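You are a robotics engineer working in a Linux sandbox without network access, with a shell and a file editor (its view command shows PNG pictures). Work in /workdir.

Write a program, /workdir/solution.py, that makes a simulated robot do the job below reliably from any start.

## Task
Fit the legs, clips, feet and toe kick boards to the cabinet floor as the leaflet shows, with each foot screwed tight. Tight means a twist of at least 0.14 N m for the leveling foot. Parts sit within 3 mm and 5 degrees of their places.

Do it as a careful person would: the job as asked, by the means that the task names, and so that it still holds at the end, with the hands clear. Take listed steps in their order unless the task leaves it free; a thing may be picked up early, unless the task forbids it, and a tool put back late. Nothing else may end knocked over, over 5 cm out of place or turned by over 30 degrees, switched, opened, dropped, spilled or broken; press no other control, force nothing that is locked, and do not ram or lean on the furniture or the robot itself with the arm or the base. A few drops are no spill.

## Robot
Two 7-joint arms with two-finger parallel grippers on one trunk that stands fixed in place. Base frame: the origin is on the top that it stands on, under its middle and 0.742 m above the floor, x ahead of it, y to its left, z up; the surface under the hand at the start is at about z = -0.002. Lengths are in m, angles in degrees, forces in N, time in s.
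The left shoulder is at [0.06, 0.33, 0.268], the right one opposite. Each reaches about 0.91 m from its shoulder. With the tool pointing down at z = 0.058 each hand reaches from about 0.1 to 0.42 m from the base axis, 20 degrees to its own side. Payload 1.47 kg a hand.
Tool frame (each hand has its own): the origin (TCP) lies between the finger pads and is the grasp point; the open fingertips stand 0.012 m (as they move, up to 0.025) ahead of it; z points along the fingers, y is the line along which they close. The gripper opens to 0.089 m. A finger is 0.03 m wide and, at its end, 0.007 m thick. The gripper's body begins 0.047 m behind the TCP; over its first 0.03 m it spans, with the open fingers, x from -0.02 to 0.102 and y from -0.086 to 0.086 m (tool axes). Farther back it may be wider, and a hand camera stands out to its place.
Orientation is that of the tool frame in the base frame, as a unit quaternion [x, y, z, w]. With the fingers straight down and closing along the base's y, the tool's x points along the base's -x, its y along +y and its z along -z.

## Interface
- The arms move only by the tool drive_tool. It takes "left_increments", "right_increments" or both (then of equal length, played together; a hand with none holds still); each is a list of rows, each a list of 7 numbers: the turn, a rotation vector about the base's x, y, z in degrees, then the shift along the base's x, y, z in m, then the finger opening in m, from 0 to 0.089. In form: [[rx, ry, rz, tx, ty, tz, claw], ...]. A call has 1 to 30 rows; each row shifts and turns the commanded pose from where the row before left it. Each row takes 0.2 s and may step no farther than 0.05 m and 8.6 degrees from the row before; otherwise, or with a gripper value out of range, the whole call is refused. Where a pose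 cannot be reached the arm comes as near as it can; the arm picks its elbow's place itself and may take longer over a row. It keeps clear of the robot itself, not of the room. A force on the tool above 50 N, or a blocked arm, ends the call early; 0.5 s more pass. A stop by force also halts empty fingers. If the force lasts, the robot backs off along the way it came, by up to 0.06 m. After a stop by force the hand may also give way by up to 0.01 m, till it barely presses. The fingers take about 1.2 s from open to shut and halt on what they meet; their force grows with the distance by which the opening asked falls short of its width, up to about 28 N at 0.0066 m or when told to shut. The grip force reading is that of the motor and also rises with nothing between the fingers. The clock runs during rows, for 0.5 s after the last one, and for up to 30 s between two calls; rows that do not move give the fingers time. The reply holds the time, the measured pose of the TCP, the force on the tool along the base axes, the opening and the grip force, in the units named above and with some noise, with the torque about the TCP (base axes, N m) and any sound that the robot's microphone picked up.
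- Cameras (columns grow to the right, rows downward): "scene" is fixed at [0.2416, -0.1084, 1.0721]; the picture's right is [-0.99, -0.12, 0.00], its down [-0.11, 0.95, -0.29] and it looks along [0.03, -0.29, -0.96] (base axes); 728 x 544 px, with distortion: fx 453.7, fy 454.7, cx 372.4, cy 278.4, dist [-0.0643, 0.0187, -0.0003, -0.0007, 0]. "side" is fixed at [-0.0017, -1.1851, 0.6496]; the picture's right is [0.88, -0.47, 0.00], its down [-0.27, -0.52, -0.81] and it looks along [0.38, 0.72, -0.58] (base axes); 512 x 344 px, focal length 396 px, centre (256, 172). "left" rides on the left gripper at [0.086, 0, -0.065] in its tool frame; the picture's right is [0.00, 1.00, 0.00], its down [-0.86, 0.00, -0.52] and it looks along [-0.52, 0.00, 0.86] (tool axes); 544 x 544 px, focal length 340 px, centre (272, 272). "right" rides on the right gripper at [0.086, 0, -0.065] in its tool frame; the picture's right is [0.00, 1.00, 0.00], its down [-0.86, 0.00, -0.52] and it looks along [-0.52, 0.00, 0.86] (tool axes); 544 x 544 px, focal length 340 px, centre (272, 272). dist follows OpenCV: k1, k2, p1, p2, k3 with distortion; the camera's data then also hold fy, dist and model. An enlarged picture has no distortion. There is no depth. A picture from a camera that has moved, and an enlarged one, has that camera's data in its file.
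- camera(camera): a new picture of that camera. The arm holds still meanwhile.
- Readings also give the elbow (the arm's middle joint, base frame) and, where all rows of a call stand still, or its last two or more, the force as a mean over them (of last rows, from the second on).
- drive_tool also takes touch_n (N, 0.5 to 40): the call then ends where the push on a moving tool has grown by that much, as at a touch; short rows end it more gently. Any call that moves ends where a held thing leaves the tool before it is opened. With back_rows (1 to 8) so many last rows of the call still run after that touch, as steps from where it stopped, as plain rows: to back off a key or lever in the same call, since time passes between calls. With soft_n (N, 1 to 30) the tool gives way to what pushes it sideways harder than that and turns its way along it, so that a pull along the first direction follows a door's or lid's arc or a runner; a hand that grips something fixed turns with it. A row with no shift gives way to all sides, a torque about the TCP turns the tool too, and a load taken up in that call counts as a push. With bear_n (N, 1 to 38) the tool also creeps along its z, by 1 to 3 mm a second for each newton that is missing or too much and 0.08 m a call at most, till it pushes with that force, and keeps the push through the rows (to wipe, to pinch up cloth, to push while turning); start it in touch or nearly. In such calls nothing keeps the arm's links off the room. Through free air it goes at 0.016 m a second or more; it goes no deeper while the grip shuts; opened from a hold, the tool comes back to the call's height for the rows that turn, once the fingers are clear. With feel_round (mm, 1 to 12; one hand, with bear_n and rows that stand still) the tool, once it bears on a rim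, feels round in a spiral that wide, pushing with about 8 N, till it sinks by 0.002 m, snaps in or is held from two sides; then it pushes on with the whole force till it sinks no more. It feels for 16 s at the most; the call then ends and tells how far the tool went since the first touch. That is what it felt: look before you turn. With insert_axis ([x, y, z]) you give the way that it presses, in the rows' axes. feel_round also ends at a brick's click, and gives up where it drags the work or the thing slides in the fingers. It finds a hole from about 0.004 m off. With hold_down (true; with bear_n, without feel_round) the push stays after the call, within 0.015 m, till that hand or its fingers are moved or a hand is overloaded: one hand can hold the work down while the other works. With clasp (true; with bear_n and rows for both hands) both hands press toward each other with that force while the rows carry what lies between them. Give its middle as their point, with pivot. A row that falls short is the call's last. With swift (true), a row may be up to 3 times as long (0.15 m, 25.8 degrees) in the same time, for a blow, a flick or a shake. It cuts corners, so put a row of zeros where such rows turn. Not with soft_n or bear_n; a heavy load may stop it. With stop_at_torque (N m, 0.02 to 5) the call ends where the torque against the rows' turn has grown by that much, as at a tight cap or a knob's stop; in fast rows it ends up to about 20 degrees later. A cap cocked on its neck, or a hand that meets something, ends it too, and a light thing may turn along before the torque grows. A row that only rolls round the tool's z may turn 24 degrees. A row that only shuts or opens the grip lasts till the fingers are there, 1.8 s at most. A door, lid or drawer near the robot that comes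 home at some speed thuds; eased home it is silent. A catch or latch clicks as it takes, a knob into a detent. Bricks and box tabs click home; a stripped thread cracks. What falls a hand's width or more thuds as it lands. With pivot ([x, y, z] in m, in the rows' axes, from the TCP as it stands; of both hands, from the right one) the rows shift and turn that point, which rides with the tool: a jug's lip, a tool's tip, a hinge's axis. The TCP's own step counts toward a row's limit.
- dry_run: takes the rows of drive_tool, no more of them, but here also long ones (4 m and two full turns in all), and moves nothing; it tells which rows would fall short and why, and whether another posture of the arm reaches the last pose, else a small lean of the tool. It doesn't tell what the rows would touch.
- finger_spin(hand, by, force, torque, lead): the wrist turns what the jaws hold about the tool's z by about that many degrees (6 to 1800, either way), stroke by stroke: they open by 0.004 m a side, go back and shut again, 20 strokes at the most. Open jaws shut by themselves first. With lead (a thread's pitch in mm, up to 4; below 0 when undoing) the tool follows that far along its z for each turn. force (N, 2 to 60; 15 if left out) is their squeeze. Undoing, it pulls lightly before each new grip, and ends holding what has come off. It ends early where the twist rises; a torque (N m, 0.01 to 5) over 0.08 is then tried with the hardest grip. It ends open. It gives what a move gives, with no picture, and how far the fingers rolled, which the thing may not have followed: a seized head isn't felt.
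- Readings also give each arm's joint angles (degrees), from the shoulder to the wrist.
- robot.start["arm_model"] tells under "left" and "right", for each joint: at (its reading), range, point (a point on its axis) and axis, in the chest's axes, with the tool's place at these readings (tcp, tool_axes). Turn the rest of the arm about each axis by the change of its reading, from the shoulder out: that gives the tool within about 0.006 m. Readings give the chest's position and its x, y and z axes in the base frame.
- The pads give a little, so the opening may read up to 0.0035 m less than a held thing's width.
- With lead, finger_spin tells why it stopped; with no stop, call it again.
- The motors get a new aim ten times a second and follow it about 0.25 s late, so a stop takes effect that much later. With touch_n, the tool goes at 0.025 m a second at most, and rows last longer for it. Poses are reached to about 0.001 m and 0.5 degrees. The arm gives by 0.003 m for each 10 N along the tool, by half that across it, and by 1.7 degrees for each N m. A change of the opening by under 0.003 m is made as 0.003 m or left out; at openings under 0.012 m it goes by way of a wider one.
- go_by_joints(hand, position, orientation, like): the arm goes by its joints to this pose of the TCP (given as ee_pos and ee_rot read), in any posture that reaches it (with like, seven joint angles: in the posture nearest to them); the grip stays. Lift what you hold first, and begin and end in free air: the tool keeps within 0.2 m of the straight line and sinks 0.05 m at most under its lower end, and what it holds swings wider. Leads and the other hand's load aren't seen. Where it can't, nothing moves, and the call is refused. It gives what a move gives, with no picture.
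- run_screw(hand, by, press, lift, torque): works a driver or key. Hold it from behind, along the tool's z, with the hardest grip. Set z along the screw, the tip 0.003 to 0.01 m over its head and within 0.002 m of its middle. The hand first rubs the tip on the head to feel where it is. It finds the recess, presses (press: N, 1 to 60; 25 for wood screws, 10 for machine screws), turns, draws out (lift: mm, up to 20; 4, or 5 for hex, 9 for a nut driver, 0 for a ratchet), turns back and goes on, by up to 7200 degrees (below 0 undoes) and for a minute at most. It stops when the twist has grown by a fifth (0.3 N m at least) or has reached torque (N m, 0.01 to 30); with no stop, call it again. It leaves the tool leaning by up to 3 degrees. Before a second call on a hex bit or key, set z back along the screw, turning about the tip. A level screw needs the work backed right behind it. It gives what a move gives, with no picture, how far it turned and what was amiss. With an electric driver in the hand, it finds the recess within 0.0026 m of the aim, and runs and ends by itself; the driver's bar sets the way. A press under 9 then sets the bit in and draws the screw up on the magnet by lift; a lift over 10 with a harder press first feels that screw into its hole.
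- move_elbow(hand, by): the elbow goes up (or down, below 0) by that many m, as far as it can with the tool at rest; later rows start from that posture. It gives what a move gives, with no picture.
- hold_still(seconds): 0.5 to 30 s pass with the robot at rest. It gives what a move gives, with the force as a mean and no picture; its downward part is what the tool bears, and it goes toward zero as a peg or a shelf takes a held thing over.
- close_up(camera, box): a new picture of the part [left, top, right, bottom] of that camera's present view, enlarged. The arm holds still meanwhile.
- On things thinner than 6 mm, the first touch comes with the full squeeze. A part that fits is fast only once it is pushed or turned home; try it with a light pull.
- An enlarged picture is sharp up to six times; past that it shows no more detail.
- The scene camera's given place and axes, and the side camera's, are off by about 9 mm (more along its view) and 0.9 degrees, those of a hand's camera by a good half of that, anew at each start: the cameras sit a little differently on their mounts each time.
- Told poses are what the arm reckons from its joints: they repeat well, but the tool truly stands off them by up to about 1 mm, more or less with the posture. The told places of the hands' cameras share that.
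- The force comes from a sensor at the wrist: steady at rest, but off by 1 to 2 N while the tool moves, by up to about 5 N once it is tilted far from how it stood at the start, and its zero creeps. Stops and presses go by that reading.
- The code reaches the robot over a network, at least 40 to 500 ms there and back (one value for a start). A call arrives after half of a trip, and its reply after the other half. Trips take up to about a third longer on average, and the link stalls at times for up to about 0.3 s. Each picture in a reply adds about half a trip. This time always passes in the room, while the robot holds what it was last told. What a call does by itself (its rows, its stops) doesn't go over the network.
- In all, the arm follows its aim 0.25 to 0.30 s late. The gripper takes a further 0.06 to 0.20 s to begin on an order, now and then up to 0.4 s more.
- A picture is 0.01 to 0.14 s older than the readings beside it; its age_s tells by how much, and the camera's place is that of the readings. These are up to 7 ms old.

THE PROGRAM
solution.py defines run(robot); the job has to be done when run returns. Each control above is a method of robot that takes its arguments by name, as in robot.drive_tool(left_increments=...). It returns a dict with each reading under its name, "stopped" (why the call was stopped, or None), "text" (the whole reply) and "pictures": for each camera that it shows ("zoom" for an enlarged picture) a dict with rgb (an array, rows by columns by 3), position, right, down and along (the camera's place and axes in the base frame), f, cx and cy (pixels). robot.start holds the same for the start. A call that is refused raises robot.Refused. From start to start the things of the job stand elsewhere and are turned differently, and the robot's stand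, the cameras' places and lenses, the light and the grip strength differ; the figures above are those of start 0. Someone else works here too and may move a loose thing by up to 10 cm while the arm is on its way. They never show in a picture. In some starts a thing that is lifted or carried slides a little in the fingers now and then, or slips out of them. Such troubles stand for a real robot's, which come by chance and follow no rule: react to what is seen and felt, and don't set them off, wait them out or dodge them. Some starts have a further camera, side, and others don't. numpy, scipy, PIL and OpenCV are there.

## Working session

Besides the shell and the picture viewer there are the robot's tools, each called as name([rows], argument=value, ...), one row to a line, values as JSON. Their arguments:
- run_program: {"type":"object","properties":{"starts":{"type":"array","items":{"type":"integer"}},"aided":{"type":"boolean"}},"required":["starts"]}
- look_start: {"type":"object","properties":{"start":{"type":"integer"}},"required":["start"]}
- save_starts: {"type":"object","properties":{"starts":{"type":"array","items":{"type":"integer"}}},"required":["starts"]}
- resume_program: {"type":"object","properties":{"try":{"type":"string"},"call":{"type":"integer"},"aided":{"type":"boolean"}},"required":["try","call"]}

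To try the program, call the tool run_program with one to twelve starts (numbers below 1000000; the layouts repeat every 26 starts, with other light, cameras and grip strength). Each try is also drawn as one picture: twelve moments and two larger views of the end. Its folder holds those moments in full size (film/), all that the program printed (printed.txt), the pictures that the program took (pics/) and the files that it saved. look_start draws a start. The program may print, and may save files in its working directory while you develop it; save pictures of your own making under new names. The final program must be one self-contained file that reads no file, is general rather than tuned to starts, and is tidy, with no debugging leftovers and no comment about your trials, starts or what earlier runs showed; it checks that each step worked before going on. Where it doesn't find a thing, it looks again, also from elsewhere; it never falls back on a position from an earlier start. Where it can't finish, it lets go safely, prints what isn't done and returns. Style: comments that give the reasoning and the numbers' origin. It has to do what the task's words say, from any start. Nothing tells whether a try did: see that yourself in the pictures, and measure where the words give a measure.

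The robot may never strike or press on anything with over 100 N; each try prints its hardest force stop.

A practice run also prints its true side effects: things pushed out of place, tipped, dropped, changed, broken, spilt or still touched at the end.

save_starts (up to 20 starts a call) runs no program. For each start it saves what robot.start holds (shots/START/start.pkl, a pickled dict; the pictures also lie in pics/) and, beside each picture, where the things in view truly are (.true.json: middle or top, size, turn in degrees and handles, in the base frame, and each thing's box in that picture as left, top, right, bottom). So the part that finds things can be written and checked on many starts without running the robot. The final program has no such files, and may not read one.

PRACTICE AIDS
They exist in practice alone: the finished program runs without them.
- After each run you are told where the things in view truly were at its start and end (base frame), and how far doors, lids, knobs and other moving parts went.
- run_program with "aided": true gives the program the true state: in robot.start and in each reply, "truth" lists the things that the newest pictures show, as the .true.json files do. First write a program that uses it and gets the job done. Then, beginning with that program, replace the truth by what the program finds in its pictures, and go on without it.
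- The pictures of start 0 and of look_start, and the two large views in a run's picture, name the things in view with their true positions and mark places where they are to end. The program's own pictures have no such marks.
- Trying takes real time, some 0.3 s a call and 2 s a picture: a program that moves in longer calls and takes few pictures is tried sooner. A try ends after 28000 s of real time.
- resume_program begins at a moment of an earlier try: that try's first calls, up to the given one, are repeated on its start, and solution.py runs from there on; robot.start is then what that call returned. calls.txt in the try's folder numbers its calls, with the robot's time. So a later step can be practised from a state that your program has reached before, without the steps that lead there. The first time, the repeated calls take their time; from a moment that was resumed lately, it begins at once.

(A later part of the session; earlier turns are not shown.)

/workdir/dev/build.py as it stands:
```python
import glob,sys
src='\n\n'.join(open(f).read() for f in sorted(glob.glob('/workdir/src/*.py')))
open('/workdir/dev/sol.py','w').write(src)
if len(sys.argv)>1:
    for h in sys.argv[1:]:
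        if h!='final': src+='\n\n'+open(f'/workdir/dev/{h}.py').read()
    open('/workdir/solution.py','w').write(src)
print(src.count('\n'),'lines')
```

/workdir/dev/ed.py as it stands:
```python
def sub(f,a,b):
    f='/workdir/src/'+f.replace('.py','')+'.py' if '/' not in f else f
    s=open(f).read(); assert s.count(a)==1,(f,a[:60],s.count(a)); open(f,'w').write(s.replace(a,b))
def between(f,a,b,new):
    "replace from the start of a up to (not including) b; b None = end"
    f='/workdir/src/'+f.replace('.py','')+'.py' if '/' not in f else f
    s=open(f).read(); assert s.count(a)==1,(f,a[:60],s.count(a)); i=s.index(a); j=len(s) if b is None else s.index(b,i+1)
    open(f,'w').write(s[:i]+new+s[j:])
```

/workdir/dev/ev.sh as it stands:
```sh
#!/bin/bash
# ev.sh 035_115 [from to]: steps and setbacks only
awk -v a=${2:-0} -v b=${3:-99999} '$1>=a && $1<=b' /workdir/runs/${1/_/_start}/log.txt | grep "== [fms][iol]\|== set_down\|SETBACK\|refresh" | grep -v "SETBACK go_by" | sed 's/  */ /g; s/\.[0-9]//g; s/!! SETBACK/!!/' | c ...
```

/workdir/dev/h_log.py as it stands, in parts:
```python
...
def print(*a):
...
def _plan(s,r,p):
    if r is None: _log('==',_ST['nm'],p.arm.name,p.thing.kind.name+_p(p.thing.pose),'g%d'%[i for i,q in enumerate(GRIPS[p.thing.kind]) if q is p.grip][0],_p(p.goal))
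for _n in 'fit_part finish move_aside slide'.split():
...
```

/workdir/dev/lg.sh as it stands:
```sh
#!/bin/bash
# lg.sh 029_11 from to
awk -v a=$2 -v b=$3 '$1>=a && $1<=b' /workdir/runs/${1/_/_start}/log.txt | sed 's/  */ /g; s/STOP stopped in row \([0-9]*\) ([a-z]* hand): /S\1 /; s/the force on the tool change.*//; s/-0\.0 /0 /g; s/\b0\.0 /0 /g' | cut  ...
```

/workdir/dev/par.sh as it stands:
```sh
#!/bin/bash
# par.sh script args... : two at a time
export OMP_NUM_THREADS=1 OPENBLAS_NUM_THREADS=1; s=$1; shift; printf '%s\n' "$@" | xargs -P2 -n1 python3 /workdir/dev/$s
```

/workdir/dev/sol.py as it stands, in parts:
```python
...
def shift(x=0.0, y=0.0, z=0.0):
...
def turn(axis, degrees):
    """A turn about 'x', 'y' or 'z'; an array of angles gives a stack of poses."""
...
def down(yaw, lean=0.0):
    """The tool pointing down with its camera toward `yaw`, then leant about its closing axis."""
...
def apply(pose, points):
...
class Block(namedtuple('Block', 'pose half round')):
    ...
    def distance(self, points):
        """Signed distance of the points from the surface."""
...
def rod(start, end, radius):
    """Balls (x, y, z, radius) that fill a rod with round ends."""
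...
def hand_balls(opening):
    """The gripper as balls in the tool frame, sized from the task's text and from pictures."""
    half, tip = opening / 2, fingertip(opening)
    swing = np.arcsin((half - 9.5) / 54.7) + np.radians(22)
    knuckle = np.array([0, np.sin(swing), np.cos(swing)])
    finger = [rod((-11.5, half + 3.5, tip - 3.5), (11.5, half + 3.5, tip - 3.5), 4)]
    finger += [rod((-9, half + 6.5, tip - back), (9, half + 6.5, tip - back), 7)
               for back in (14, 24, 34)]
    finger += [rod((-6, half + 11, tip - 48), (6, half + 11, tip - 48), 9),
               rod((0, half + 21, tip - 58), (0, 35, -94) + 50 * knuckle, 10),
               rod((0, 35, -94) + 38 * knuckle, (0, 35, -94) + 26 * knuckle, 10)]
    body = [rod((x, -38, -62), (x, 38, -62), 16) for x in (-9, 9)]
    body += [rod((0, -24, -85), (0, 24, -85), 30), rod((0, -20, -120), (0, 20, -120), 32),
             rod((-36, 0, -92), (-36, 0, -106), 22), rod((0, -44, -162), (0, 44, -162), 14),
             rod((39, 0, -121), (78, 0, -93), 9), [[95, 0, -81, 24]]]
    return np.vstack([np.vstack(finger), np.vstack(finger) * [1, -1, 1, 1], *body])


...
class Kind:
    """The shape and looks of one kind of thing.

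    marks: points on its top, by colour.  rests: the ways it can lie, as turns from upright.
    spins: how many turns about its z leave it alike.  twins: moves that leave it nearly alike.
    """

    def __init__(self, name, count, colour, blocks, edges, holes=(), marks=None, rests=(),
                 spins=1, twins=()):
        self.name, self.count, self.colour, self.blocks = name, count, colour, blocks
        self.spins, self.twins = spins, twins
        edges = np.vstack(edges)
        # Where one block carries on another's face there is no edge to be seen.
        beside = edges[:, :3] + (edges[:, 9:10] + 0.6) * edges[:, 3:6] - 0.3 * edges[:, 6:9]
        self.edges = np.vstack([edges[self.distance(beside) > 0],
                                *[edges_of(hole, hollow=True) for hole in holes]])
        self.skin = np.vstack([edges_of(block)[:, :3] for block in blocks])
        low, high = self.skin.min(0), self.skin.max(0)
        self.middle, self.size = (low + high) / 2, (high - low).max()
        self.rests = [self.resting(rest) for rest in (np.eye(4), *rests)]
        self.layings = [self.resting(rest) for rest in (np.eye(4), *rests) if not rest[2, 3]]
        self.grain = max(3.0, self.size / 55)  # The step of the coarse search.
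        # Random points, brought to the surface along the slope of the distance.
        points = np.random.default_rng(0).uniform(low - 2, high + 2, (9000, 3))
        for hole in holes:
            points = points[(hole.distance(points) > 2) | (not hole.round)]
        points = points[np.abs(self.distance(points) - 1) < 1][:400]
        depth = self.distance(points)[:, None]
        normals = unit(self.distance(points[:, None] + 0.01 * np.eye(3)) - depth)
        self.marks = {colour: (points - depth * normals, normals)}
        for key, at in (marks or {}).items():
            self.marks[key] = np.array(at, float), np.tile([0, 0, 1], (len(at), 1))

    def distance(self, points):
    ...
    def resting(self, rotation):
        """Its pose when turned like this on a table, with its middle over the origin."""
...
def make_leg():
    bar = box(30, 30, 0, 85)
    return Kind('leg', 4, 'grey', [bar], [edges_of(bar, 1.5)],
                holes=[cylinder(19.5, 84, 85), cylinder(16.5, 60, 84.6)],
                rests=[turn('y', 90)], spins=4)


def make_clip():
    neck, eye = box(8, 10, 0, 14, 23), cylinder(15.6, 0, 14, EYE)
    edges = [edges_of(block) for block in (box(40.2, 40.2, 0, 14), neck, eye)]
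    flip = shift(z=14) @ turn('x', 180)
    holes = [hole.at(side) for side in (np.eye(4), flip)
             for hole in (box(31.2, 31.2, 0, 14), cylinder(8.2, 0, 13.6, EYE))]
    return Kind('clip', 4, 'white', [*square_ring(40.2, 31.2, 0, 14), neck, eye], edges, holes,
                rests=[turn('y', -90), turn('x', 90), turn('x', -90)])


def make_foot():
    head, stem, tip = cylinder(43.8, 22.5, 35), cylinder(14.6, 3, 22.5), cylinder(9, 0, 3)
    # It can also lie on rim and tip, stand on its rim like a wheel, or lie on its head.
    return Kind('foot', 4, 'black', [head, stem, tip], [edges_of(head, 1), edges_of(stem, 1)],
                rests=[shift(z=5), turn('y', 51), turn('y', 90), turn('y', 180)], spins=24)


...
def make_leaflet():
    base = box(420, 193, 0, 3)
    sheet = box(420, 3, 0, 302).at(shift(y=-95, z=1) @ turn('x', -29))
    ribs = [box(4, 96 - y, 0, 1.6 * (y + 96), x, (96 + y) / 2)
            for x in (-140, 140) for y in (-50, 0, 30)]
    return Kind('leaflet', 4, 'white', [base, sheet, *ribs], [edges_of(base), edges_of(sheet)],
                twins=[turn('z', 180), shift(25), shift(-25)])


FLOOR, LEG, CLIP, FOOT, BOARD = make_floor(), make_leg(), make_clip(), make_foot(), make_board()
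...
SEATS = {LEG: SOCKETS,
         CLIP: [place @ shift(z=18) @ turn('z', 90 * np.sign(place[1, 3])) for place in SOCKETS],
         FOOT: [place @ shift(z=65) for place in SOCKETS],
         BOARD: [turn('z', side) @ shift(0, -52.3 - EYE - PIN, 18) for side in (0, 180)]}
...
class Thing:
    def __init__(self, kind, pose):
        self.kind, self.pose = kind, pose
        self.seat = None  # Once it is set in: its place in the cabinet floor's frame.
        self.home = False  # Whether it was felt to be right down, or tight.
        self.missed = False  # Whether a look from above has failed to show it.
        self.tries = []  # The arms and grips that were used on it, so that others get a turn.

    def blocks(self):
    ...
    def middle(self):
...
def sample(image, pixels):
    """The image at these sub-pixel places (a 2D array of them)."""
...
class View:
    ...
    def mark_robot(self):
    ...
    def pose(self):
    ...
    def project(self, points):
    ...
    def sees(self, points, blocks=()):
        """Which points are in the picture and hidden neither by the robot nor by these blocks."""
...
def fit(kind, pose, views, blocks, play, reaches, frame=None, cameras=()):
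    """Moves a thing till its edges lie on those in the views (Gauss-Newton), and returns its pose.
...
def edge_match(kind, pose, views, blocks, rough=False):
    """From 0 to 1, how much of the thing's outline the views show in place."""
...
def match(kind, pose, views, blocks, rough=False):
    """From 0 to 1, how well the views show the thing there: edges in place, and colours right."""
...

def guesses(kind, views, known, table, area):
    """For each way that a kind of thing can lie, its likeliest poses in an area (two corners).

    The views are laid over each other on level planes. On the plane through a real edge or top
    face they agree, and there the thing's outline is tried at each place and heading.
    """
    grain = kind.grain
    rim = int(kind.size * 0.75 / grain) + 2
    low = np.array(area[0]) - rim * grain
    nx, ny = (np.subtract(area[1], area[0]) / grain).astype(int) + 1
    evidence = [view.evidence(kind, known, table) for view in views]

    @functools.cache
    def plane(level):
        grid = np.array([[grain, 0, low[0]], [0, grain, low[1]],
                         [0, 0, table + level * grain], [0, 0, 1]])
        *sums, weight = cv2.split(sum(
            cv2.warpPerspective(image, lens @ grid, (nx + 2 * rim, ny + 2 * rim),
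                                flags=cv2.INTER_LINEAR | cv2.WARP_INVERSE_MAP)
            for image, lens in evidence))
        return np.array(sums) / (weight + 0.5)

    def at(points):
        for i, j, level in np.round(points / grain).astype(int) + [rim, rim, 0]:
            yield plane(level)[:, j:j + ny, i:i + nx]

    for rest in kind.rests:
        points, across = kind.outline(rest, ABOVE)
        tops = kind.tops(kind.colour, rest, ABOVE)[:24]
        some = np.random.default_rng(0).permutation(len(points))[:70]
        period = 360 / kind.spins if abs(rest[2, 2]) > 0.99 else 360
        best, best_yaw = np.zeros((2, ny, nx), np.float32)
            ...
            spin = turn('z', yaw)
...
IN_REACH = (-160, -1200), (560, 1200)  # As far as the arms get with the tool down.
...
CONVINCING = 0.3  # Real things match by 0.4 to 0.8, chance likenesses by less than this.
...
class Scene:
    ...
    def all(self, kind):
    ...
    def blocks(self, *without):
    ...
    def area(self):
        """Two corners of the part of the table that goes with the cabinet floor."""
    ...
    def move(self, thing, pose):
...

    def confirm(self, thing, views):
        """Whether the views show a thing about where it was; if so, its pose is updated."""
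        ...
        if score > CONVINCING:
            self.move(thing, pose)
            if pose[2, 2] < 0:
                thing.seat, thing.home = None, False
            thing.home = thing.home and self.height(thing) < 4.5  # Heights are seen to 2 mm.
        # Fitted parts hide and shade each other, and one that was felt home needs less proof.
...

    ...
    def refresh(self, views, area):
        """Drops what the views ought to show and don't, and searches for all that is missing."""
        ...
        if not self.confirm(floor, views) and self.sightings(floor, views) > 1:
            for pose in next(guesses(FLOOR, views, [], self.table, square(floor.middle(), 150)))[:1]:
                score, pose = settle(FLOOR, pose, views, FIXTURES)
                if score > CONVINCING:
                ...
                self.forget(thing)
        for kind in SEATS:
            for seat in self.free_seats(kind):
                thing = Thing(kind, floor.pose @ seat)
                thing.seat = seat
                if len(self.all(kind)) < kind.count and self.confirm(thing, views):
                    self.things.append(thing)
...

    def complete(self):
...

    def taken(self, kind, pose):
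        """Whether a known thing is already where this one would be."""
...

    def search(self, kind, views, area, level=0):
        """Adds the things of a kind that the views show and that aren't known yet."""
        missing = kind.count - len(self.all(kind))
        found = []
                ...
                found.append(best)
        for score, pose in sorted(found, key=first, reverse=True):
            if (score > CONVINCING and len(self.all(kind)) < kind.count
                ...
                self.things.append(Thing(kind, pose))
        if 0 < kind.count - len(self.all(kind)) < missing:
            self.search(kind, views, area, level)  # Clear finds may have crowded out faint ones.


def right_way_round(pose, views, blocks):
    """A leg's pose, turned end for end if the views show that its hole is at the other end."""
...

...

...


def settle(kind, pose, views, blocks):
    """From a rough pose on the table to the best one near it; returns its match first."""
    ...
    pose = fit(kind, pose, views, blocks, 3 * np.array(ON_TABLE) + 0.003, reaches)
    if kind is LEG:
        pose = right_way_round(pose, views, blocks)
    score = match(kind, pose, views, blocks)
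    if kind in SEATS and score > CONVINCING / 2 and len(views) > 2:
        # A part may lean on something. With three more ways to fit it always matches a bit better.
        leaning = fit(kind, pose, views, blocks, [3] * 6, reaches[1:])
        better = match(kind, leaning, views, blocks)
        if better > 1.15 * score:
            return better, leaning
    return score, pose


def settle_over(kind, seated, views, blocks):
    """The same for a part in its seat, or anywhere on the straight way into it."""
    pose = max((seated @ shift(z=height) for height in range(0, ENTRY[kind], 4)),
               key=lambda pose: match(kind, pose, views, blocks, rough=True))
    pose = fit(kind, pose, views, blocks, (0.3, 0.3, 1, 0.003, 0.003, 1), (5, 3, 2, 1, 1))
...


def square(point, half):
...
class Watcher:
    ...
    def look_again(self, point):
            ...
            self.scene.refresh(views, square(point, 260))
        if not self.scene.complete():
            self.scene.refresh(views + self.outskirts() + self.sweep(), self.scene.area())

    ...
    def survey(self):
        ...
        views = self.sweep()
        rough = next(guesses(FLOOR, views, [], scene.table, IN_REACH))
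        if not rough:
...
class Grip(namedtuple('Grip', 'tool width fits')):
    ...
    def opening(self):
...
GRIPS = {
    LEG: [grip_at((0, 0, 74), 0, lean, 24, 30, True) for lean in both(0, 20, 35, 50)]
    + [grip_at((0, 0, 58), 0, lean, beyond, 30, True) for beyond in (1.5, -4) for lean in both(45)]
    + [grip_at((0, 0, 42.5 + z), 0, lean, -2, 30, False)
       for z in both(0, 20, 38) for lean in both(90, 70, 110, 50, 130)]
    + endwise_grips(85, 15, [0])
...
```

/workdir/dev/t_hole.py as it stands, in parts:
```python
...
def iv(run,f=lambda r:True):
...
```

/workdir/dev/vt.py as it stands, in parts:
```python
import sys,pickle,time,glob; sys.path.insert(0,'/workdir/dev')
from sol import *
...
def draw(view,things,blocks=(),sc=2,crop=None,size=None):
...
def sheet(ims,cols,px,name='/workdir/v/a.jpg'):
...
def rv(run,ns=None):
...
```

View /workdir/v/a.jpg

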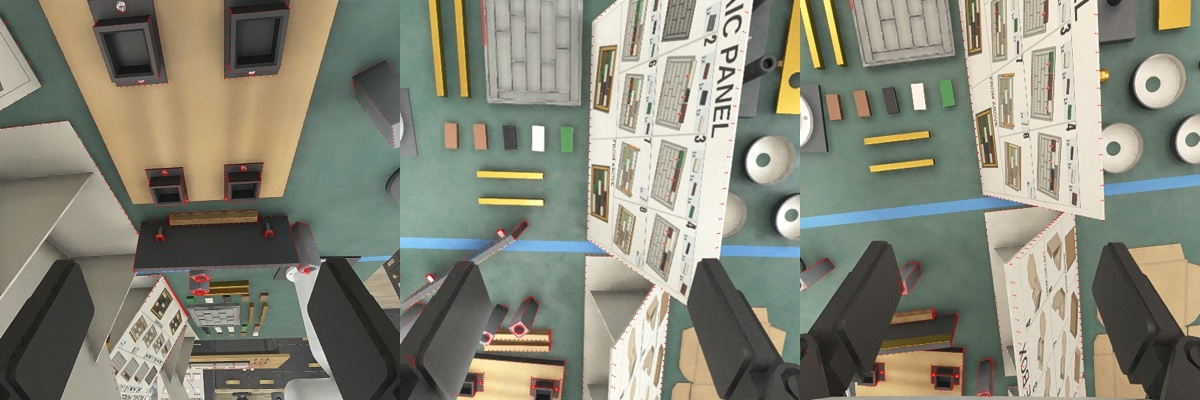

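```bash
cd /workdir && cat > dev/crop.py <<'E'
import sys,os; sys.path.insert(0,'/workdir/dev')
from vt import *
# crop.py run:a-b:x,y,z ...  crops round a point (env O overlay, S size mm, PX, C, M max per arg)
ims=[]; E=lambda k,d:int(os.environ.get(k,d))
for a in sys.argv[1:]:
    run,ns,c=a.split(':'); c=np.array(list(map(float,c.split(',')))); ns=range(int(ns.split('-')[0]),int(ns.split('-')[1])+1) if '-' in ns else list(map(int,ns.split(','))); k=0
    for n,v in rv(run.replace('_','_start'),ns).items():
        v.camera.error=v.rec['error']
        if n in ns and v.sees(c[None])[0] and k<E('M',4):
            k+=1; im=cv2.resize(draw(v,v.S.things if E('O',0) else [],sc=3,crop=c,size=E('S',170)),(300,300),interpolation=cv2.INTER_AREA); cv2.putText(im,f'{run[4:]}:{n}',(4,18),0,.6,(0,255,255),2); ims.append(im)
sheet(ims,min(len(ims),E('C',4)),E('PX',240))
E
python3 dev/crop.py 036_111:191-203:286,211,11 036_106:113-125:468,222,42 036_110:154-166:172,-95,8
```

```text
(no output)
```

View /workdir/v/a.jpg

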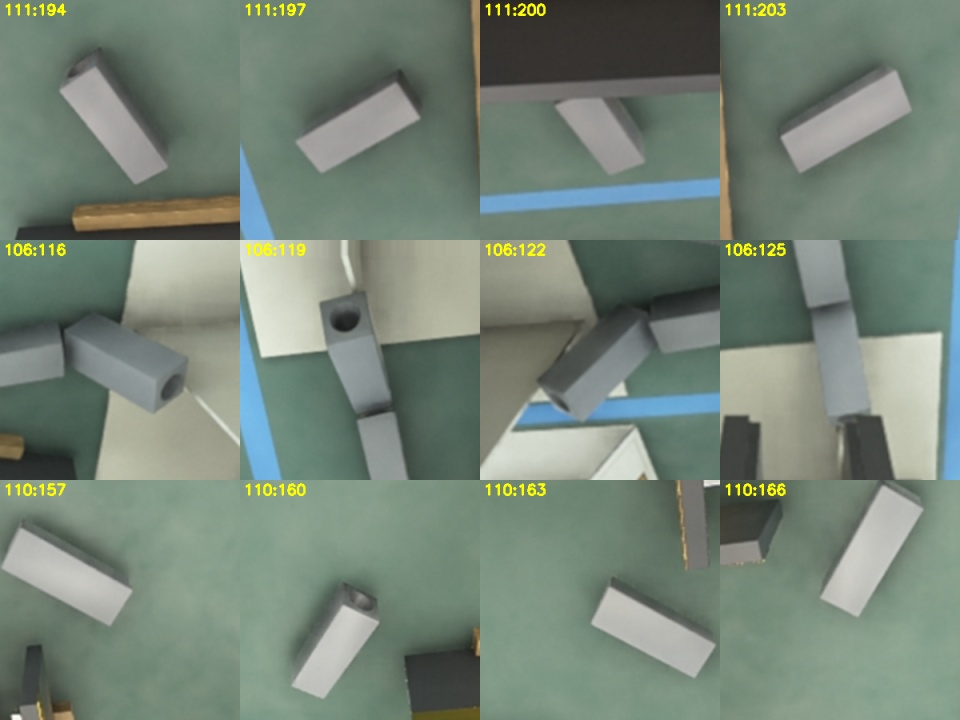

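```bash
cd /workdir && cat > /tmp/d.py <<'E'
import sys; sys.path.insert(0,'/workdir/dev')
from vt import *
def get(run,a,b):
    V=[v for n,v in rv(run,range(a,b+1)).items() if a<=n<=b]
    for v in V: v.camera.error=v.rec['error']; v.mark_robot()
    return V,V[-1].S
V,S=get('036_start111',191,203); k=LEG
T=shift(286,211,S.table)@turn('z',120)@k.rests[1]
for yaw in (120,30):
    T=shift(286,211,S.table)@turn('z',yaw)@k.rests[1]; s,p=settle(k,T,V,S.blocks()); print(yaw,s,edge_match(k,p,V,S.blocks()),Thing(k,p).middle())
for v in V: print(sample(v.tone,v.project(np.array([[[286,211,26.]]]))[0]))
for poses in guesses(k,V,S.things,S.table,square(np.array([335,151.]),260)):
    print([(Thing(k,p).middle()[:2].round().tolist(),round(match(k,p,V,S.blocks(),True),2)) for p in poses[:5]])
print([(t['centre'],t['yaw'],t['tilt']) for t in V[-1].rec['truth'] if 'leg' in t['name']])
V,S=get('036_start110',154,166); S.search(LEG,V,square(np.array([172,-95.]),100)); t=S.things[-1]; print(t.middle(),t.pose[:3,2])
grid = np.mgrid[-4:5:4, -12:13:2, 85:86].reshape(3, -1).T
for end in t.pose,t.pose @ shift(z=85) @ turn('y', 180):
  for view in V:
    sight = apply(inv(end), view.pose()[:3, 3])[0] - [0, 0, 85]
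    points = apply(end @ turn('z', 90 * (abs(sight[1]) > abs(sight[0]))), grid)
    if sight[2]>0: print(view.rec['n'],16 * view.f * sight[2]/(sight@sight),view.sees(points, S.blocks(t)).all(),sample(view.tone, view.project(points.reshape(3, -1, 3))[0])[..., 2].mean(0))
E
python3 /tmp/d.py; dev/lg.sh 036_111 226 234 | grep confirm;  dev/lg.sh 036_110 166 205 | grep "confirm leg\|hold"
```

```text
120 0.5764633282337492 0.5988643576706931 [285.39 211.27  11.03]
30 0.01119854548106084 0.02991815701847493 [283.64 207.78  11.03]
[[[0.17 0.1  0.17]]]
[[[0.16 0.1  0.17]]]
[[[0.17 0.1  0.16]]]
[[[0.17 0.09 0.25]]]
[([594.0, 386.0], np.float64(0.13)), ([309.0, 131.0], np.float64(0.01)), ([87.0, 254.0], np.float64(0.1)), ([78.0, 194.0], np.float64(0.08)), ([108.0, 257.0], np.float64(0.1))]
[([285.0, 212.0], np.float64(0.57)), ([291.0, 173.0], np.float64(0.12)), ([138.0, 305.0], np.float64(0.18)), ([120.0, 299.0], np.float64(0.21)), ([420.0, 98.0], np.float64(0.01))]
[([0.16, -0.141, 0.038], -57.0, 0), ([0.384, 0.028, 0.059], 94.0, 0), ([0.286, 0.211, 0.011], 120.0, 90), ([0.394, -0.151, 0.059], -176.0, 0)]
[ 151.89 -132.88    8.03] [-0.49 -0.87  0.  ]
157 0.5858536205289142 True [-0.05 -0.06 -0.08 -0.09 -0.07 -0.03 -0.02 -0.03 -0.03 -0.03 -0.03 -0.05 -0.12]
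166 2.2929417912916215 True [-0.33 -0.25 -0.2  -0.18 -0.18 -0.15 -0.13 -0.13 -0.14 -0.13 -0.12 -0.11 -0.1 ]
160 6.806947689080638 True [-0.35 -0.44 -0.52 -0.47 -0.37 -0.27 -0.19 -0.16 -0.24 -0.39 -0.46 -0.4  -0.37]
163 0.4461140281950594 True [-0.16 -0.05 -0.   -0.01 -0.01 -0.02 -0.01  0.01  0.01  0.01  0.01  0.02  0.03]
226 confirm cabinet floor True m0.77 step -0.6 0 0 0 0 -0.1 true-est 0.5 0.9 -0.5 tilt 0
226 confirm leg True m0.51 step 0.5 -0.2 0.9 0 0 -0.2 true-est 0.6 1.1 -1.4 tilt 0
234 confirm leg True m0.50 step 42.7 -72.7 0 155.6 90.5 0 true-est 0.7 -1.1 0 tilt 90
166 confirm leg False m0.00 step 0 0 0 0 0 0 true-est 103.7 9.1 -0.5 tilt 0
170 confirm leg True m0.64 step -0.5 -0.3 0 0 0 -0.2 true-est -0.4 0 -1.0 tilt 90
172 confirm leg True m0.64 step -0.1 -0.1 0 0 0 0 true-est -0.3 0.1 -1.0 tilt 90
178 hold m0.54 slid 1.2 step -0.4 -0.2 -1.1 0 true-est -0.2 -0.3 -1.6 tilt 90
188 confirm leg True m0.68 step 0.9 1.0 0 0 0 -0.2 true-est -0.9 -0.3 -1.0 tilt 90
190 confirm leg True m0.68 step 0.1 -0.1 0 0 0 -0.1 true-est -1.0 -0.2 -1.0 tilt 90
197 hold m0.39 slid 2.2 step 0.8 0.1 -0.3 1.6 true-est -0.3 -0.6 -1.5 tilt 180
199 hold m0.42 slid 0.1 step -0.1 -0.1 0 0 true-est 0.2 -0.7 -0.6 tilt 179
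205 confirm leg True m0.40 step 0 0 85.2 179.4 14.4 0 true-est -0.4 -0.8 -0.8 tilt 180
```

```bash
cd /workdir && for s in 105 154 116 121 113; do echo "--- $s"; W=110 dev/ev.sh 036_$s | grep -v "gone new$\|fit_part.* g[0-5] \|finish\|slipped\|set_down" | head -n 12; done; python3 dev/crop.py 036_105:190-215:484,-314,9 036_154:150-181:268,-257,8 036_116:420-589:489,-427,20 036_121:380-597:462,-521,7 036_107:346-360:352,-498,28 036_115:197-210:145,-487,11 2>&1 | tail -n 1; M=2 C=6 PX=200 S=200 python3 dev/crop.py 036_105:190-215:484,-314,9 036_154:150-181:268,-257,8 036_116:420-589:489,-427,20 036_121:380-597:462,-521,7 036_107:346-360:352,-498,28 036_115:197-210:145,-487,11
```

```text
--- 105
84 == slide left cabinet floor[273 -309 -6|176 t0] g0 [307 -318 -6|176 t0]
114 !! FORCED DROP leg [386 -352 155|-171 t2]
129 refresh 4 views; gone new leg[335 -335 26|45 t90]
139 !! FORCED DROP leg [463 -254 134|102 t0]
154 refresh 4 views; gone new leg[474 -272 8|107 t90]
194 == fit_part right leg[335 -335 26|53 t90] g8 [90 52 21|0 t0]
--- 154
87 == slide right cabinet floor[282 -417 -6|94 t0] g0 [286 -431 -6|94 t0]
166 !! FORCED DROP leg [353 -242 154|79 t6]
181 refresh 4 views; gone new leg[310 -258 8|16 t90]
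--- 116
260 !! FORCED DROP foot [401 -440 226|-80 t1]
277 refresh 4 views; gone new foot[471 -427 20|-173 t90]
412 !! FORCED DROP foot [423 -426 237|135 t4]
427 refresh 4 views; gone new foot[495 -355 33|180 t0]
427 == move_aside right foot[495 -355 33|180 t0] g40 [352 -24 20|0 t90]
441 !! it is not clear how the foot lies in the fingers
461 == move_aside right foot[362 -23 33|-180 t0] g39 [342 -24 20|0 t90]
481 == move_aside right foot[342 -24 20|0 t90] g9 [360 -10 2|-90 t51]
--- 121
83 == slide left cabinet floor[297 -338 -7|175 t0] g0 [312 -338 -7|175 t0]
220 !! FORCED DROP clip [346 -435 151|17 t13]
235 refresh 4 views; gone new clip[350 -487 -7|-7 t0]
281 == move_aside right clip[350 -487 -7|-7 t0] g67 [329 -748 -7|0 t0]
299 == fit_part right clip[329 -748 -7|0 t0] g25 [90 52 39|90 t0]
474 !! FORCED DROP foot [408 -436 198|64 t0]
489 refresh 4 views; gone new foot[461 -507 -3|-91 t51]
--- 113
107 !! FORCED DROP leg [401 211 153|91 t0]
122 refresh 4 views; gone new leg[425 211 8|-148 t90]
135 !! the left arm has no clear way
147 refresh 4 views; gone leg[133 184 -6|83 t0] new
195 refresh 19 views; gone new leg[133 184 -6|83 t0]
225 !! a leg is not where it was
264 == fit_part left leg[425 210 8|-170 t90] g8 [-90 -52 21|0 t0]
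268 !! a leg is not where it was
280 == fit_part left leg[435 212 8|64 t90] g8 [-90 -52 21|0 t0]
282 !! stopped (left hand): the force on the tool passed its limit at 86 N (the readings are from after the st
295 == fit_part left leg[435 212 8|64 t90] g10 [-90 -52 21|0 t0]
300 !! the hand met something on its way down
```

View /workdir/v/a.jpg

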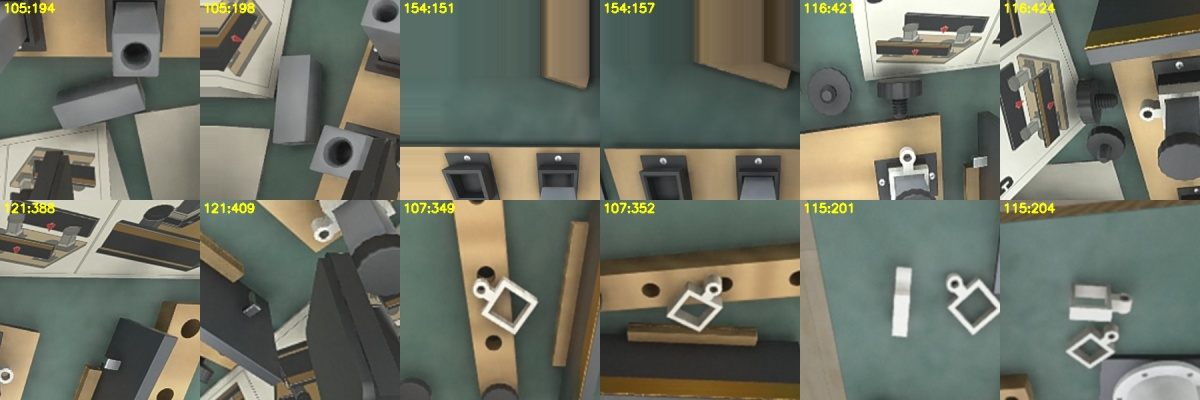

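```bash
cd /workdir && cat > dev/t_hole2.py <<'E'
import sys; sys.path.insert(0,'/workdir/dev')
from t_hole import *
grid = np.mgrid[-4:5:4, -11:12:2, 85:86].reshape(3, -1).T
R={}; U=[]
for v in iv(sys.argv[1].replace('_','_start'),lambda r:r['n']<335):
    for t in v.S.all(LEG):
        for end in t.pose,t.pose@shift(z=85)@turn('y',180):
            sight = apply(inv(end), v.pose()[:3, 3])[0] - [0, 0, 85]; span=16*v.f*sight[2]/(sight@sight)
            P = apply(end @ turn('z', 90 * (abs(sight[1]) > abs(sight[0]))), grid)
            if span>3.5 and v.sees(P,v.S.blocks(t)).all() and edge_match(LEG,t.pose,[v],v.S.blocks(t),True)>.3:
                g=sample(v.tone, v.project(P.reshape(3, -1, 3))[0])[..., 2].mean(0); g-=np.linspace(g[:2].mean(),g[-2:].mean(),len(g))
                if abs(end[2,2])<.5: R.setdefault(tuple((end[:2,3]/20).round().astype(int)*20),[]).append('%d:%d'%(span,100*np.ptp(g)))
                else: U.append(np.ptp(g))
print(sys.argv[1],'upright',len(U),np.percentile(U,[1,3,10,50]),*['(%d,%d) %s |'%(*k,' '.join(x[:7])) for k,x in R.items()])
E
dev/par.sh t_hole2.py 036_110 036_111 036_106 036_107 036_105 036_113
python3 - <<'E'
import sys; sys.path.insert(0,'/workdir/dev')
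from vt import *
for k,G in GRIPS.items():
    c=[(k.distance(apply(g.tool,(b:=hand_balls(g.opening()))[:,:3]))-b[:,3]).min() for g in G]
    print(k.name,len(G),[(i,round(x)) for i,x in enumerate(c) if x<4])
E
```

```text
036_110 upright 82 [0.01 0.01 0.04 0.65] (140,-180) 9:38 | (220,-40) 14:21 |
036_111 upright 84 [0.29 0.43 0.46 0.95] (260,240) 4:3 6:5 6:13 4:4 7:2 | (300,180) 6:15 4:20 6:14 3:24 15:34 |
036_107 upright 83 [0.38 0.43 0.48 1.02] (120,-80) 8:32 8:37 | (300,-200) 4:41 | (300,-180) 15:60 | (100,-100) 22:28 25:25 |
036_106 upright 44 [0.42 0.47 0.55 0.96] (420,220) 4:6 5:2 4:4 4:6 | (260,80) 3:24 | (440,220) 15:4 | (360,280) 22:2 |
036_105 upright 51 [0.37 0.47 0.6  1.04] (340,-340) 3:40 6:35 | (320,-260) 7:4 5:10 |
036_113 upright 81 [0.44 0.5  0.57 0.97] (500,200) 5:4 | (520,220) 8:3 8:6 | (440,220) 4:25 4:17 |
leg 75 [(61, 2), (62, 2), (63, 2), (64, 2), (65, 2), (66, 2), (67, 2), (68, 2), (69, 2), (70, 2)]
clip 164 [(112, 2), (113, 2), (118, 2), (119, 1), (123, 2), (124, 1), (128, 2), (129, 0), (132, 0), (133, 2)]
foot 58 [(39, 4), (40, 4), (41, 2), (42, 2)]
board 90 [(8, -6), (9, -6), (18, 2), (19, -6), (28, -6), (29, 2), (39, -6), (48, -6), (59, -6), (68, -6), (79, -6), (88, -6)]
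cabinet floor 8 []
```

```bash
cd /workdir && dev/lg.sh 036_110 229 230 | tail -n 2 | head -n1; dev/lg.sh 036_110 254 255 | tail -n 2| head -n1; python3 - <<'E'
import sys; sys.path.insert(0,'/workdir/dev')
from vt import *
for n,z in (210,80),(254,80):
    v=rv('036_start110',[n])[n]; T=v.rec['tool'].copy(); T[2,3]=z; b=hand_balls(46); c=apply(T,b[:,:3])
    for t in v.S.things:
        d=np.min([bl.distance(c)-b[:,3] for bl in t.blocks()],0)
        if d.min()<25:
            P=apply(inv(T)@t.pose,t.kind.skin); P=P[np.abs(P[:,1])<45]
            print(n,t.kind.name,t.middle(),d.min().round(1),b[d.argmin()],len(P) and P[norm(P-b[d.argmin(),:3],axis=1).argmin()])
E
PX=400 python3 dev/show.py 036_110:210,254 036_106:334
```

```text
230 r d14(0.5 -1.0 0.9 -61.6) to5 [311.8 -205.6 79.2|94.4 t50.2] F -0.1 0.4 1.0 T-0.06 w46.1 S14 
255 l d14(0.4 0 1.6 -61.2) to5 [311.9 -207.3 79.0|94.3 t49.9] F -0.1 -0.7 1.4 T-0.04 w46.1 S14 
210 cabinet floor [ 372.99 -311.54   12.53] 23.2 [11.5  26.5  19.51  4.  ] [30.87 21.14 37.84]
210 board [ 340.16 -149.15   42.99] 8.9 [  9.    7.6 -62.   16. ] [ 28.64   7.07 -46.65]
210 leg [ 313.54 -225.78   56.76] 7.1 [11.5  26.5  19.51  4.  ] [14.48 15.38 18.9 ]
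254 cabinet floor [ 373.44 -312.61   12.53] 23.0 [11.5  26.5  19.51  4.  ] [31.82 21.77 36.63]
254 board [ 340.   -148.94   42.99] 9.1 [  9.  -22.8 -62.   16. ] [ 29.76 -18.57 -47.81]
254 leg [ 313.39 -226.82   56.76] 7.2 [11.5  26.5  19.51  4.  ] [15.48 15.31 17.65]
```

View /workdir/v/a.jpg

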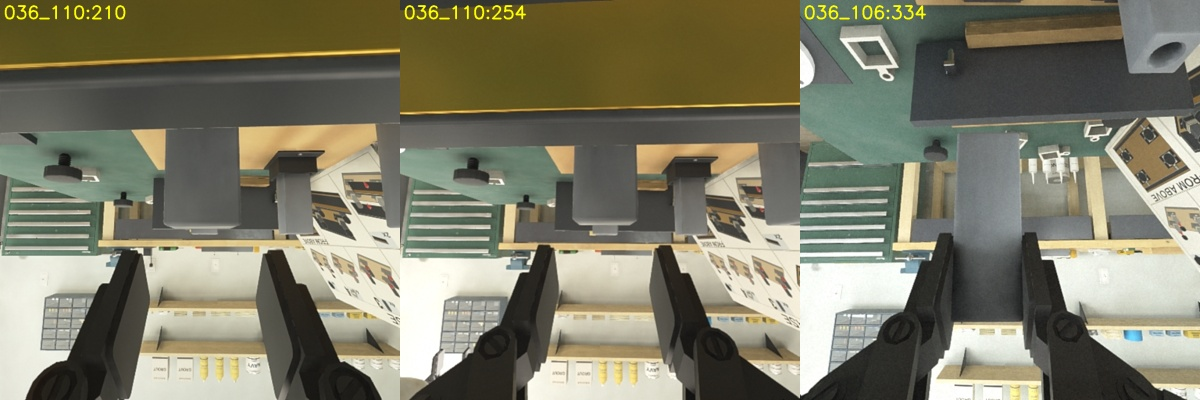

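```bash
cd /workdir && cat > /tmp/e.py <<'E'
from ed import *
sub('/workdir/dev/h_log.py',"'g%d'%[i for i,q in enumerate(GRIPS[p.thing.kind]) if q is p.grip][0]","'g%d'%([i for i,q in enumerate(GRIPS[p.thing.kind]) if q is p.grip]+[-1])[0]")
sub('20_arm',"             rod((39, 0, -121), (78, 0, -93), 9), [[95, 0, -81, 24]]]","             rod((39, 0, -121), (78, 0, -93), 9), rod((26, 0, -66), (62, 0, -74), 19),\n             [[95, 0, -81, 24]]]")
# leg ends
between('45_scene','def right_way_round','def settle(','''def hole_evidence(pose, views, blocks):
    """How much the views speak for a hole in a leg's upper end (above 0), or against it."""
    grid = np.mgrid[-4:5:4, -11:12:2, 85:86].reshape(3, -1).T
    evidence = 0
    for view in views:
        sight = apply(inv(pose), view.pose()[:3, 3])[0] - [0, 0, 85]
        pixels = 16 * view.f * sight[2] / (sight @ sight)  # The narrow way across the 16 mm hole.
        # Three lines across the end face, square to the line of sight.
        points = apply(pose @ turn('z', 90 * (abs(sight[1]) > abs(sight[0]))), grid)
        if pixels > 4 and view.sees(points, blocks).all():
            tone = sample(view.tone, view.project(points.reshape(3, -1, 3))[0])[..., 2].mean(0)
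            tone -= np.linspace(tone[:2].mean(), tone[-2:].mean(), len(tone))
            # The log brightness wavers by about 0.04 across a plain end, and by 0.3 across a hole.
            evidence += min(10 * np.ptp(tone) - 1.4, 1) * min(pixels / 8, 4)
    return evidence


''')
sub('45_scene','''    if kind is LEG:
        pose = right_way_round(pose, views, blocks)
    score =''','    score =')
sub('45_scene','''    if kind is LEG:
        pose = right_way_round(pose, views, blocks)
''','')
sub('45_scene','''            self.move(thing, pose)
            if pose[2, 2] < 0:
                thing.seat, thing.home = None, False
''','''            self.move(thing, pose)
            self.tell_ends(thing, views)
''')
sub('45_scene','''    def confirm(self''','''    def tell_ends(self, thing, views):
        """Turns a leg's pose end for end, if on balance its hole has been seen at the other end.
        Old evidence is capped, so that one plain view from close by outweighs it."""
        if thing.kind is LEG:
            other, blocks = thing.pose @ shift(z=85) @ turn('y', 180), self.blocks(thing)
            thing.sure = (min(thing.sure, 2) + hole_evidence(thing.pose, views, blocks)
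                          - hole_evidence(other, views, blocks))
            if thing.sure < 0:
                thing.pose, thing.sure, thing.seat, thing.home = other, -thing.sure, None, False

    def confirm(self''')
sub('30_parts','''        self.tries = []''','''        self.sure = 0.0  # For a leg, the evidence that its hole is at the end it is taken to be.
        self.tries = []''')
between('45_scene','''        for score, pose in sorted(found''','def hole_evidence','''        self.admit(kind, found, views)
        if 0 < kind.count - len(self.all(kind)) < missing:
            self.search(kind, views, area)  # Clear finds may have crowded out faint ones.

    def rummage(self, kind, views, area):
        """The slower search for a part that leans on something, or lies on top of it: on stand,
        cabinet floor or holder (17 to 26 mm high), or on a socket."""
        rests = [shift(z=level) @ rest for level in (0, 21, 39) for rest in kind.leanings]
        blocks = self.blocks()
        poses = [pose for each in guesses(kind, views, self.things, self.table, area, rests)
                 for pose in each[:3] if not self.taken(kind, pose)]
        poses.sort(key=lambda pose: -match(kind, pose, views, blocks, rough=True))
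        self.admit(kind, [lean(kind, pose, views, blocks) for pose in poses[:8]], views)

    def admit(self, kind, found, views):
        for score, pose in sorted(found, key=first, reverse=True):
            if score > CONVINCING and self.lacks(kind) and not self.taken(kind, pose):
                self.things.append(Thing(kind, pose))
                self.tell_ends(self.things[-1], views)


''')
between('45_scene','        missing = kind.count','        self.admit(kind, found','''        missing, blocks, found = self.lacks(kind), self.blocks(), []
        for poses in guesses(kind, views, self.things, self.table, area, kind.rests * bool(missing)):
            poses = [pose for pose in poses if not self.taken(kind, pose)][:15]
            poses[1:] = sorted(poses[1:], key=lambda pose: -match(kind, pose, views, blocks, True))
            for pose in poses[:missing + 2]:
                best = settle(kind, pose, views, blocks)
                for twin in kind.twins if best[0] > CONVINCING / 2 else ():
                    if apply(best[1] @ twin, kind.skin)[:, 2].min() > self.table - 5:
                        best = max(best, settle(kind, best[1] @ twin, views, blocks), key=first)
                found.append(best)
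''')
sub('45_scene','def search(self, kind, views, area, level=0):','def search(self, kind, views, area):')
sub('45_scene','if 0 < kind.count - len(self.all(kind)) < missing:','if 0 < self.lacks(kind) < missing:')
sub('45_scene','if len(self.all(kind)) < kind.count and self.confirm(thing, views):','if self.lacks(kind) and self.confirm(thing, views):')
between('45_scene','''        for kind in SEATS:
            self.search(kind, views, square''','    def taken','''        for kind in filter(self.lacks, SEATS):
            self.rummage(kind, views, area)

    def lacks(self, kind):
        return kind.count - len(self.all(kind))

''')
sub('45_scene','''            for pose in next(guesses(FLOOR, views, [], self.table, square(floor.middle(), 150)))[:1]:
''','''            near = square(floor.middle(), 150)
            for pose in next(guesses(FLOOR, views, [], self.table, near, FLOOR.rests))[:1]:
''')
between('45_scene','''    if kind in SEATS and score > CONVINCING / 2''','def settle_over','''    if kind in SEATS and score > CONVINCING / 2 and len(views) > 2:
        return max((score, pose), lean(kind, pose, views, blocks), key=first)
    return score, pose


def lean(kind, pose, views, blocks):
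    """The same for a part that may lean on something. With three more ways to fit it always
    matches a bit better, so its match is marked down."""
    pose = fit(kind, pose, views, blocks, [6] * 6, kind.grain * np.array([2, 2, 1.5, 1, 0.5, 0.3]))
    return match(kind, pose, views, blocks) / 1.15, pose


''')
sub('40_vision','def guesses(kind, views, known, table, area):\n    """For each way that a kind of thing can lie,','def guesses(kind, views, known, table, area, rests):\n    """For each of these ways for a thing to lie,')
sub('40_vision','    for rest in kind.rests:','    for rest in rests:')
sub('40_vision','evidence = [view.evidence(kind, known, table) for view in views]','evidence = [view.evidence(kind, known, table) for view in views if rests]')
sub('60_looking','if not self.scene.complete():','if any(map(self.scene.lacks, SEATS)):')
sub('60_looking','scene.table, IN_REACH))','scene.table, IN_REACH, FLOOR.rests))')
sub('30_parts','''        self.grain =''','''        self.leanings = self.layings + [self.resting(turn('y', tilt) @ turn('z', spin))
                                        for tilt in tilts for spin in range(0, 360 // spins, 45)]
        self.grain =''')
sub('30_parts','spins=1, twins=()):','tilts=(), spins=1, twins=()):')
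sub('30_parts','''    spins: how many''','''    tilts: from upright, when it leans; the search finds it from 20 degrees off one of these.
    spins: how many''')
sub('30_parts',"rests=[turn('y', 90)], spins=4)","rests=[turn('y', 90)], tilts=(25, 50, 72), spins=4)")
sub('30_parts',"turn('x', 90), turn('x', -90)])","turn('x', 90), turn('x', -90)], tilts=(30, 62))")
sub('30_parts',"turn('y', 180)], spins=24)","turn('y', 180)],\n                tilts=(25, 120, 150), spins=24)")
sub('30_parts',"twins=[turn('z', 180), shift(25), shift(-25)])","twins=[turn('z', 180), shift(25), shift(-25), turn('z', 180)])")
E
PYTHONPATH=dev python3 /tmp/e.py; python3 dev/build.py; cat > dev/t_rum.py <<'E'
import sys; sys.path.insert(0,'/workdir/dev')
from t_hole import *
# t_rum.py run:a-b : redo the refresh with these views
run,ns=sys.argv[1].split(':'); a,b=map(int,ns.split('-')); V=list(iv(run.replace('_','_start'),lambda r:a<=r['n']<=b)); S=V[0].S
c=np.mean([v.pose()[:3,3]+v.pose()[:3,:3]@[0,-100,400] for v in V],0); old=list(S.things); t0=time.time()
S.refresh(V,square(c,260) if len(V)<9 else S.area()); T=[x for v in V for x in v.rec['truth']]
def d(t):
    C=[x for x in T if x['name'].split()[-1]==t.kind.name.split()[-1]]
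    x=min(C,key=lambda x:norm(1000*np.array(x['centre'])-t.middle())) if C else dict(centre=0,tilt=0)
    return '%s %s t%.0f m%.2f sure%.1f true-est %s t%s'%(t.kind.name,t.middle().round(),np.degrees(np.arccos(np.clip(t.pose[2,2],-1,1))),match(t.kind,t.pose,V,S.blocks(t)),t.sure,(1000*np.array(x['centre'])-t.middle()).round(),x['tilt'])
print(sys.argv[1],len(V),'%.0fs'%(time.time()-t0),'gone',[d(t) for t in old if t not in S.things],'new',[d(t) for t in S.things if t not in old],'lacks',[k.name for k in SEATS if S.lacks(k)])
E
W=90 dev/ev.sh 035_105 200 340 | head -n 0; grep refresh runs/035_start105/log.txt | cut -c1-30 | head -n 3; dev/par.sh t_rum.py 036_106:113-125 036_107:346-360 036_111:191-203 036_110:154-166 036_105:116-129
```

```text
2044 lines
 225  453.0   refresh 4 views;
 241  478.0   refresh 4 views;
 259  512.6   refresh 4 views;
036_106:113-125 4 6s gone ['leg [438. 213.  43.] t0 m0.04 sure0.0 true-est [30.  9. -1.] t35'] new ['leg [388. 204.  15.] t90 m0.55 sure0.0 true-est [ 0.  1. -1.] t90', 'leg [468. 222.  42.] t35 m0.50 sure0.0 true-est [-0. -0.  0.] t35'] lacks []
036_111:191-203 4 2s gone [] new ['leg [285. 211.  11.] t90 m0.55 sure0.0 true-est [ 1. -0. -0.] t90'] lacks []
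036_110:154-166 4 1s gone [] new ['leg [ 152. -133.    8.] t90 m0.64 sure0.9 true-est [-1. -0. -1.] t90'] lacks []
036_107:346-360 4 11s gone [] new ['clip [ 352. -498.   28.] t0 m0.73 sure0.0 true-est [-0. -0.  0.] t0'] lacks []
036_105:116-129 4 2s gone [] new ['leg [ 326. -291.   23.] t83 m0.38 sure0.8 true-est [ 2. -3.  4.] t90'] lacks []
```

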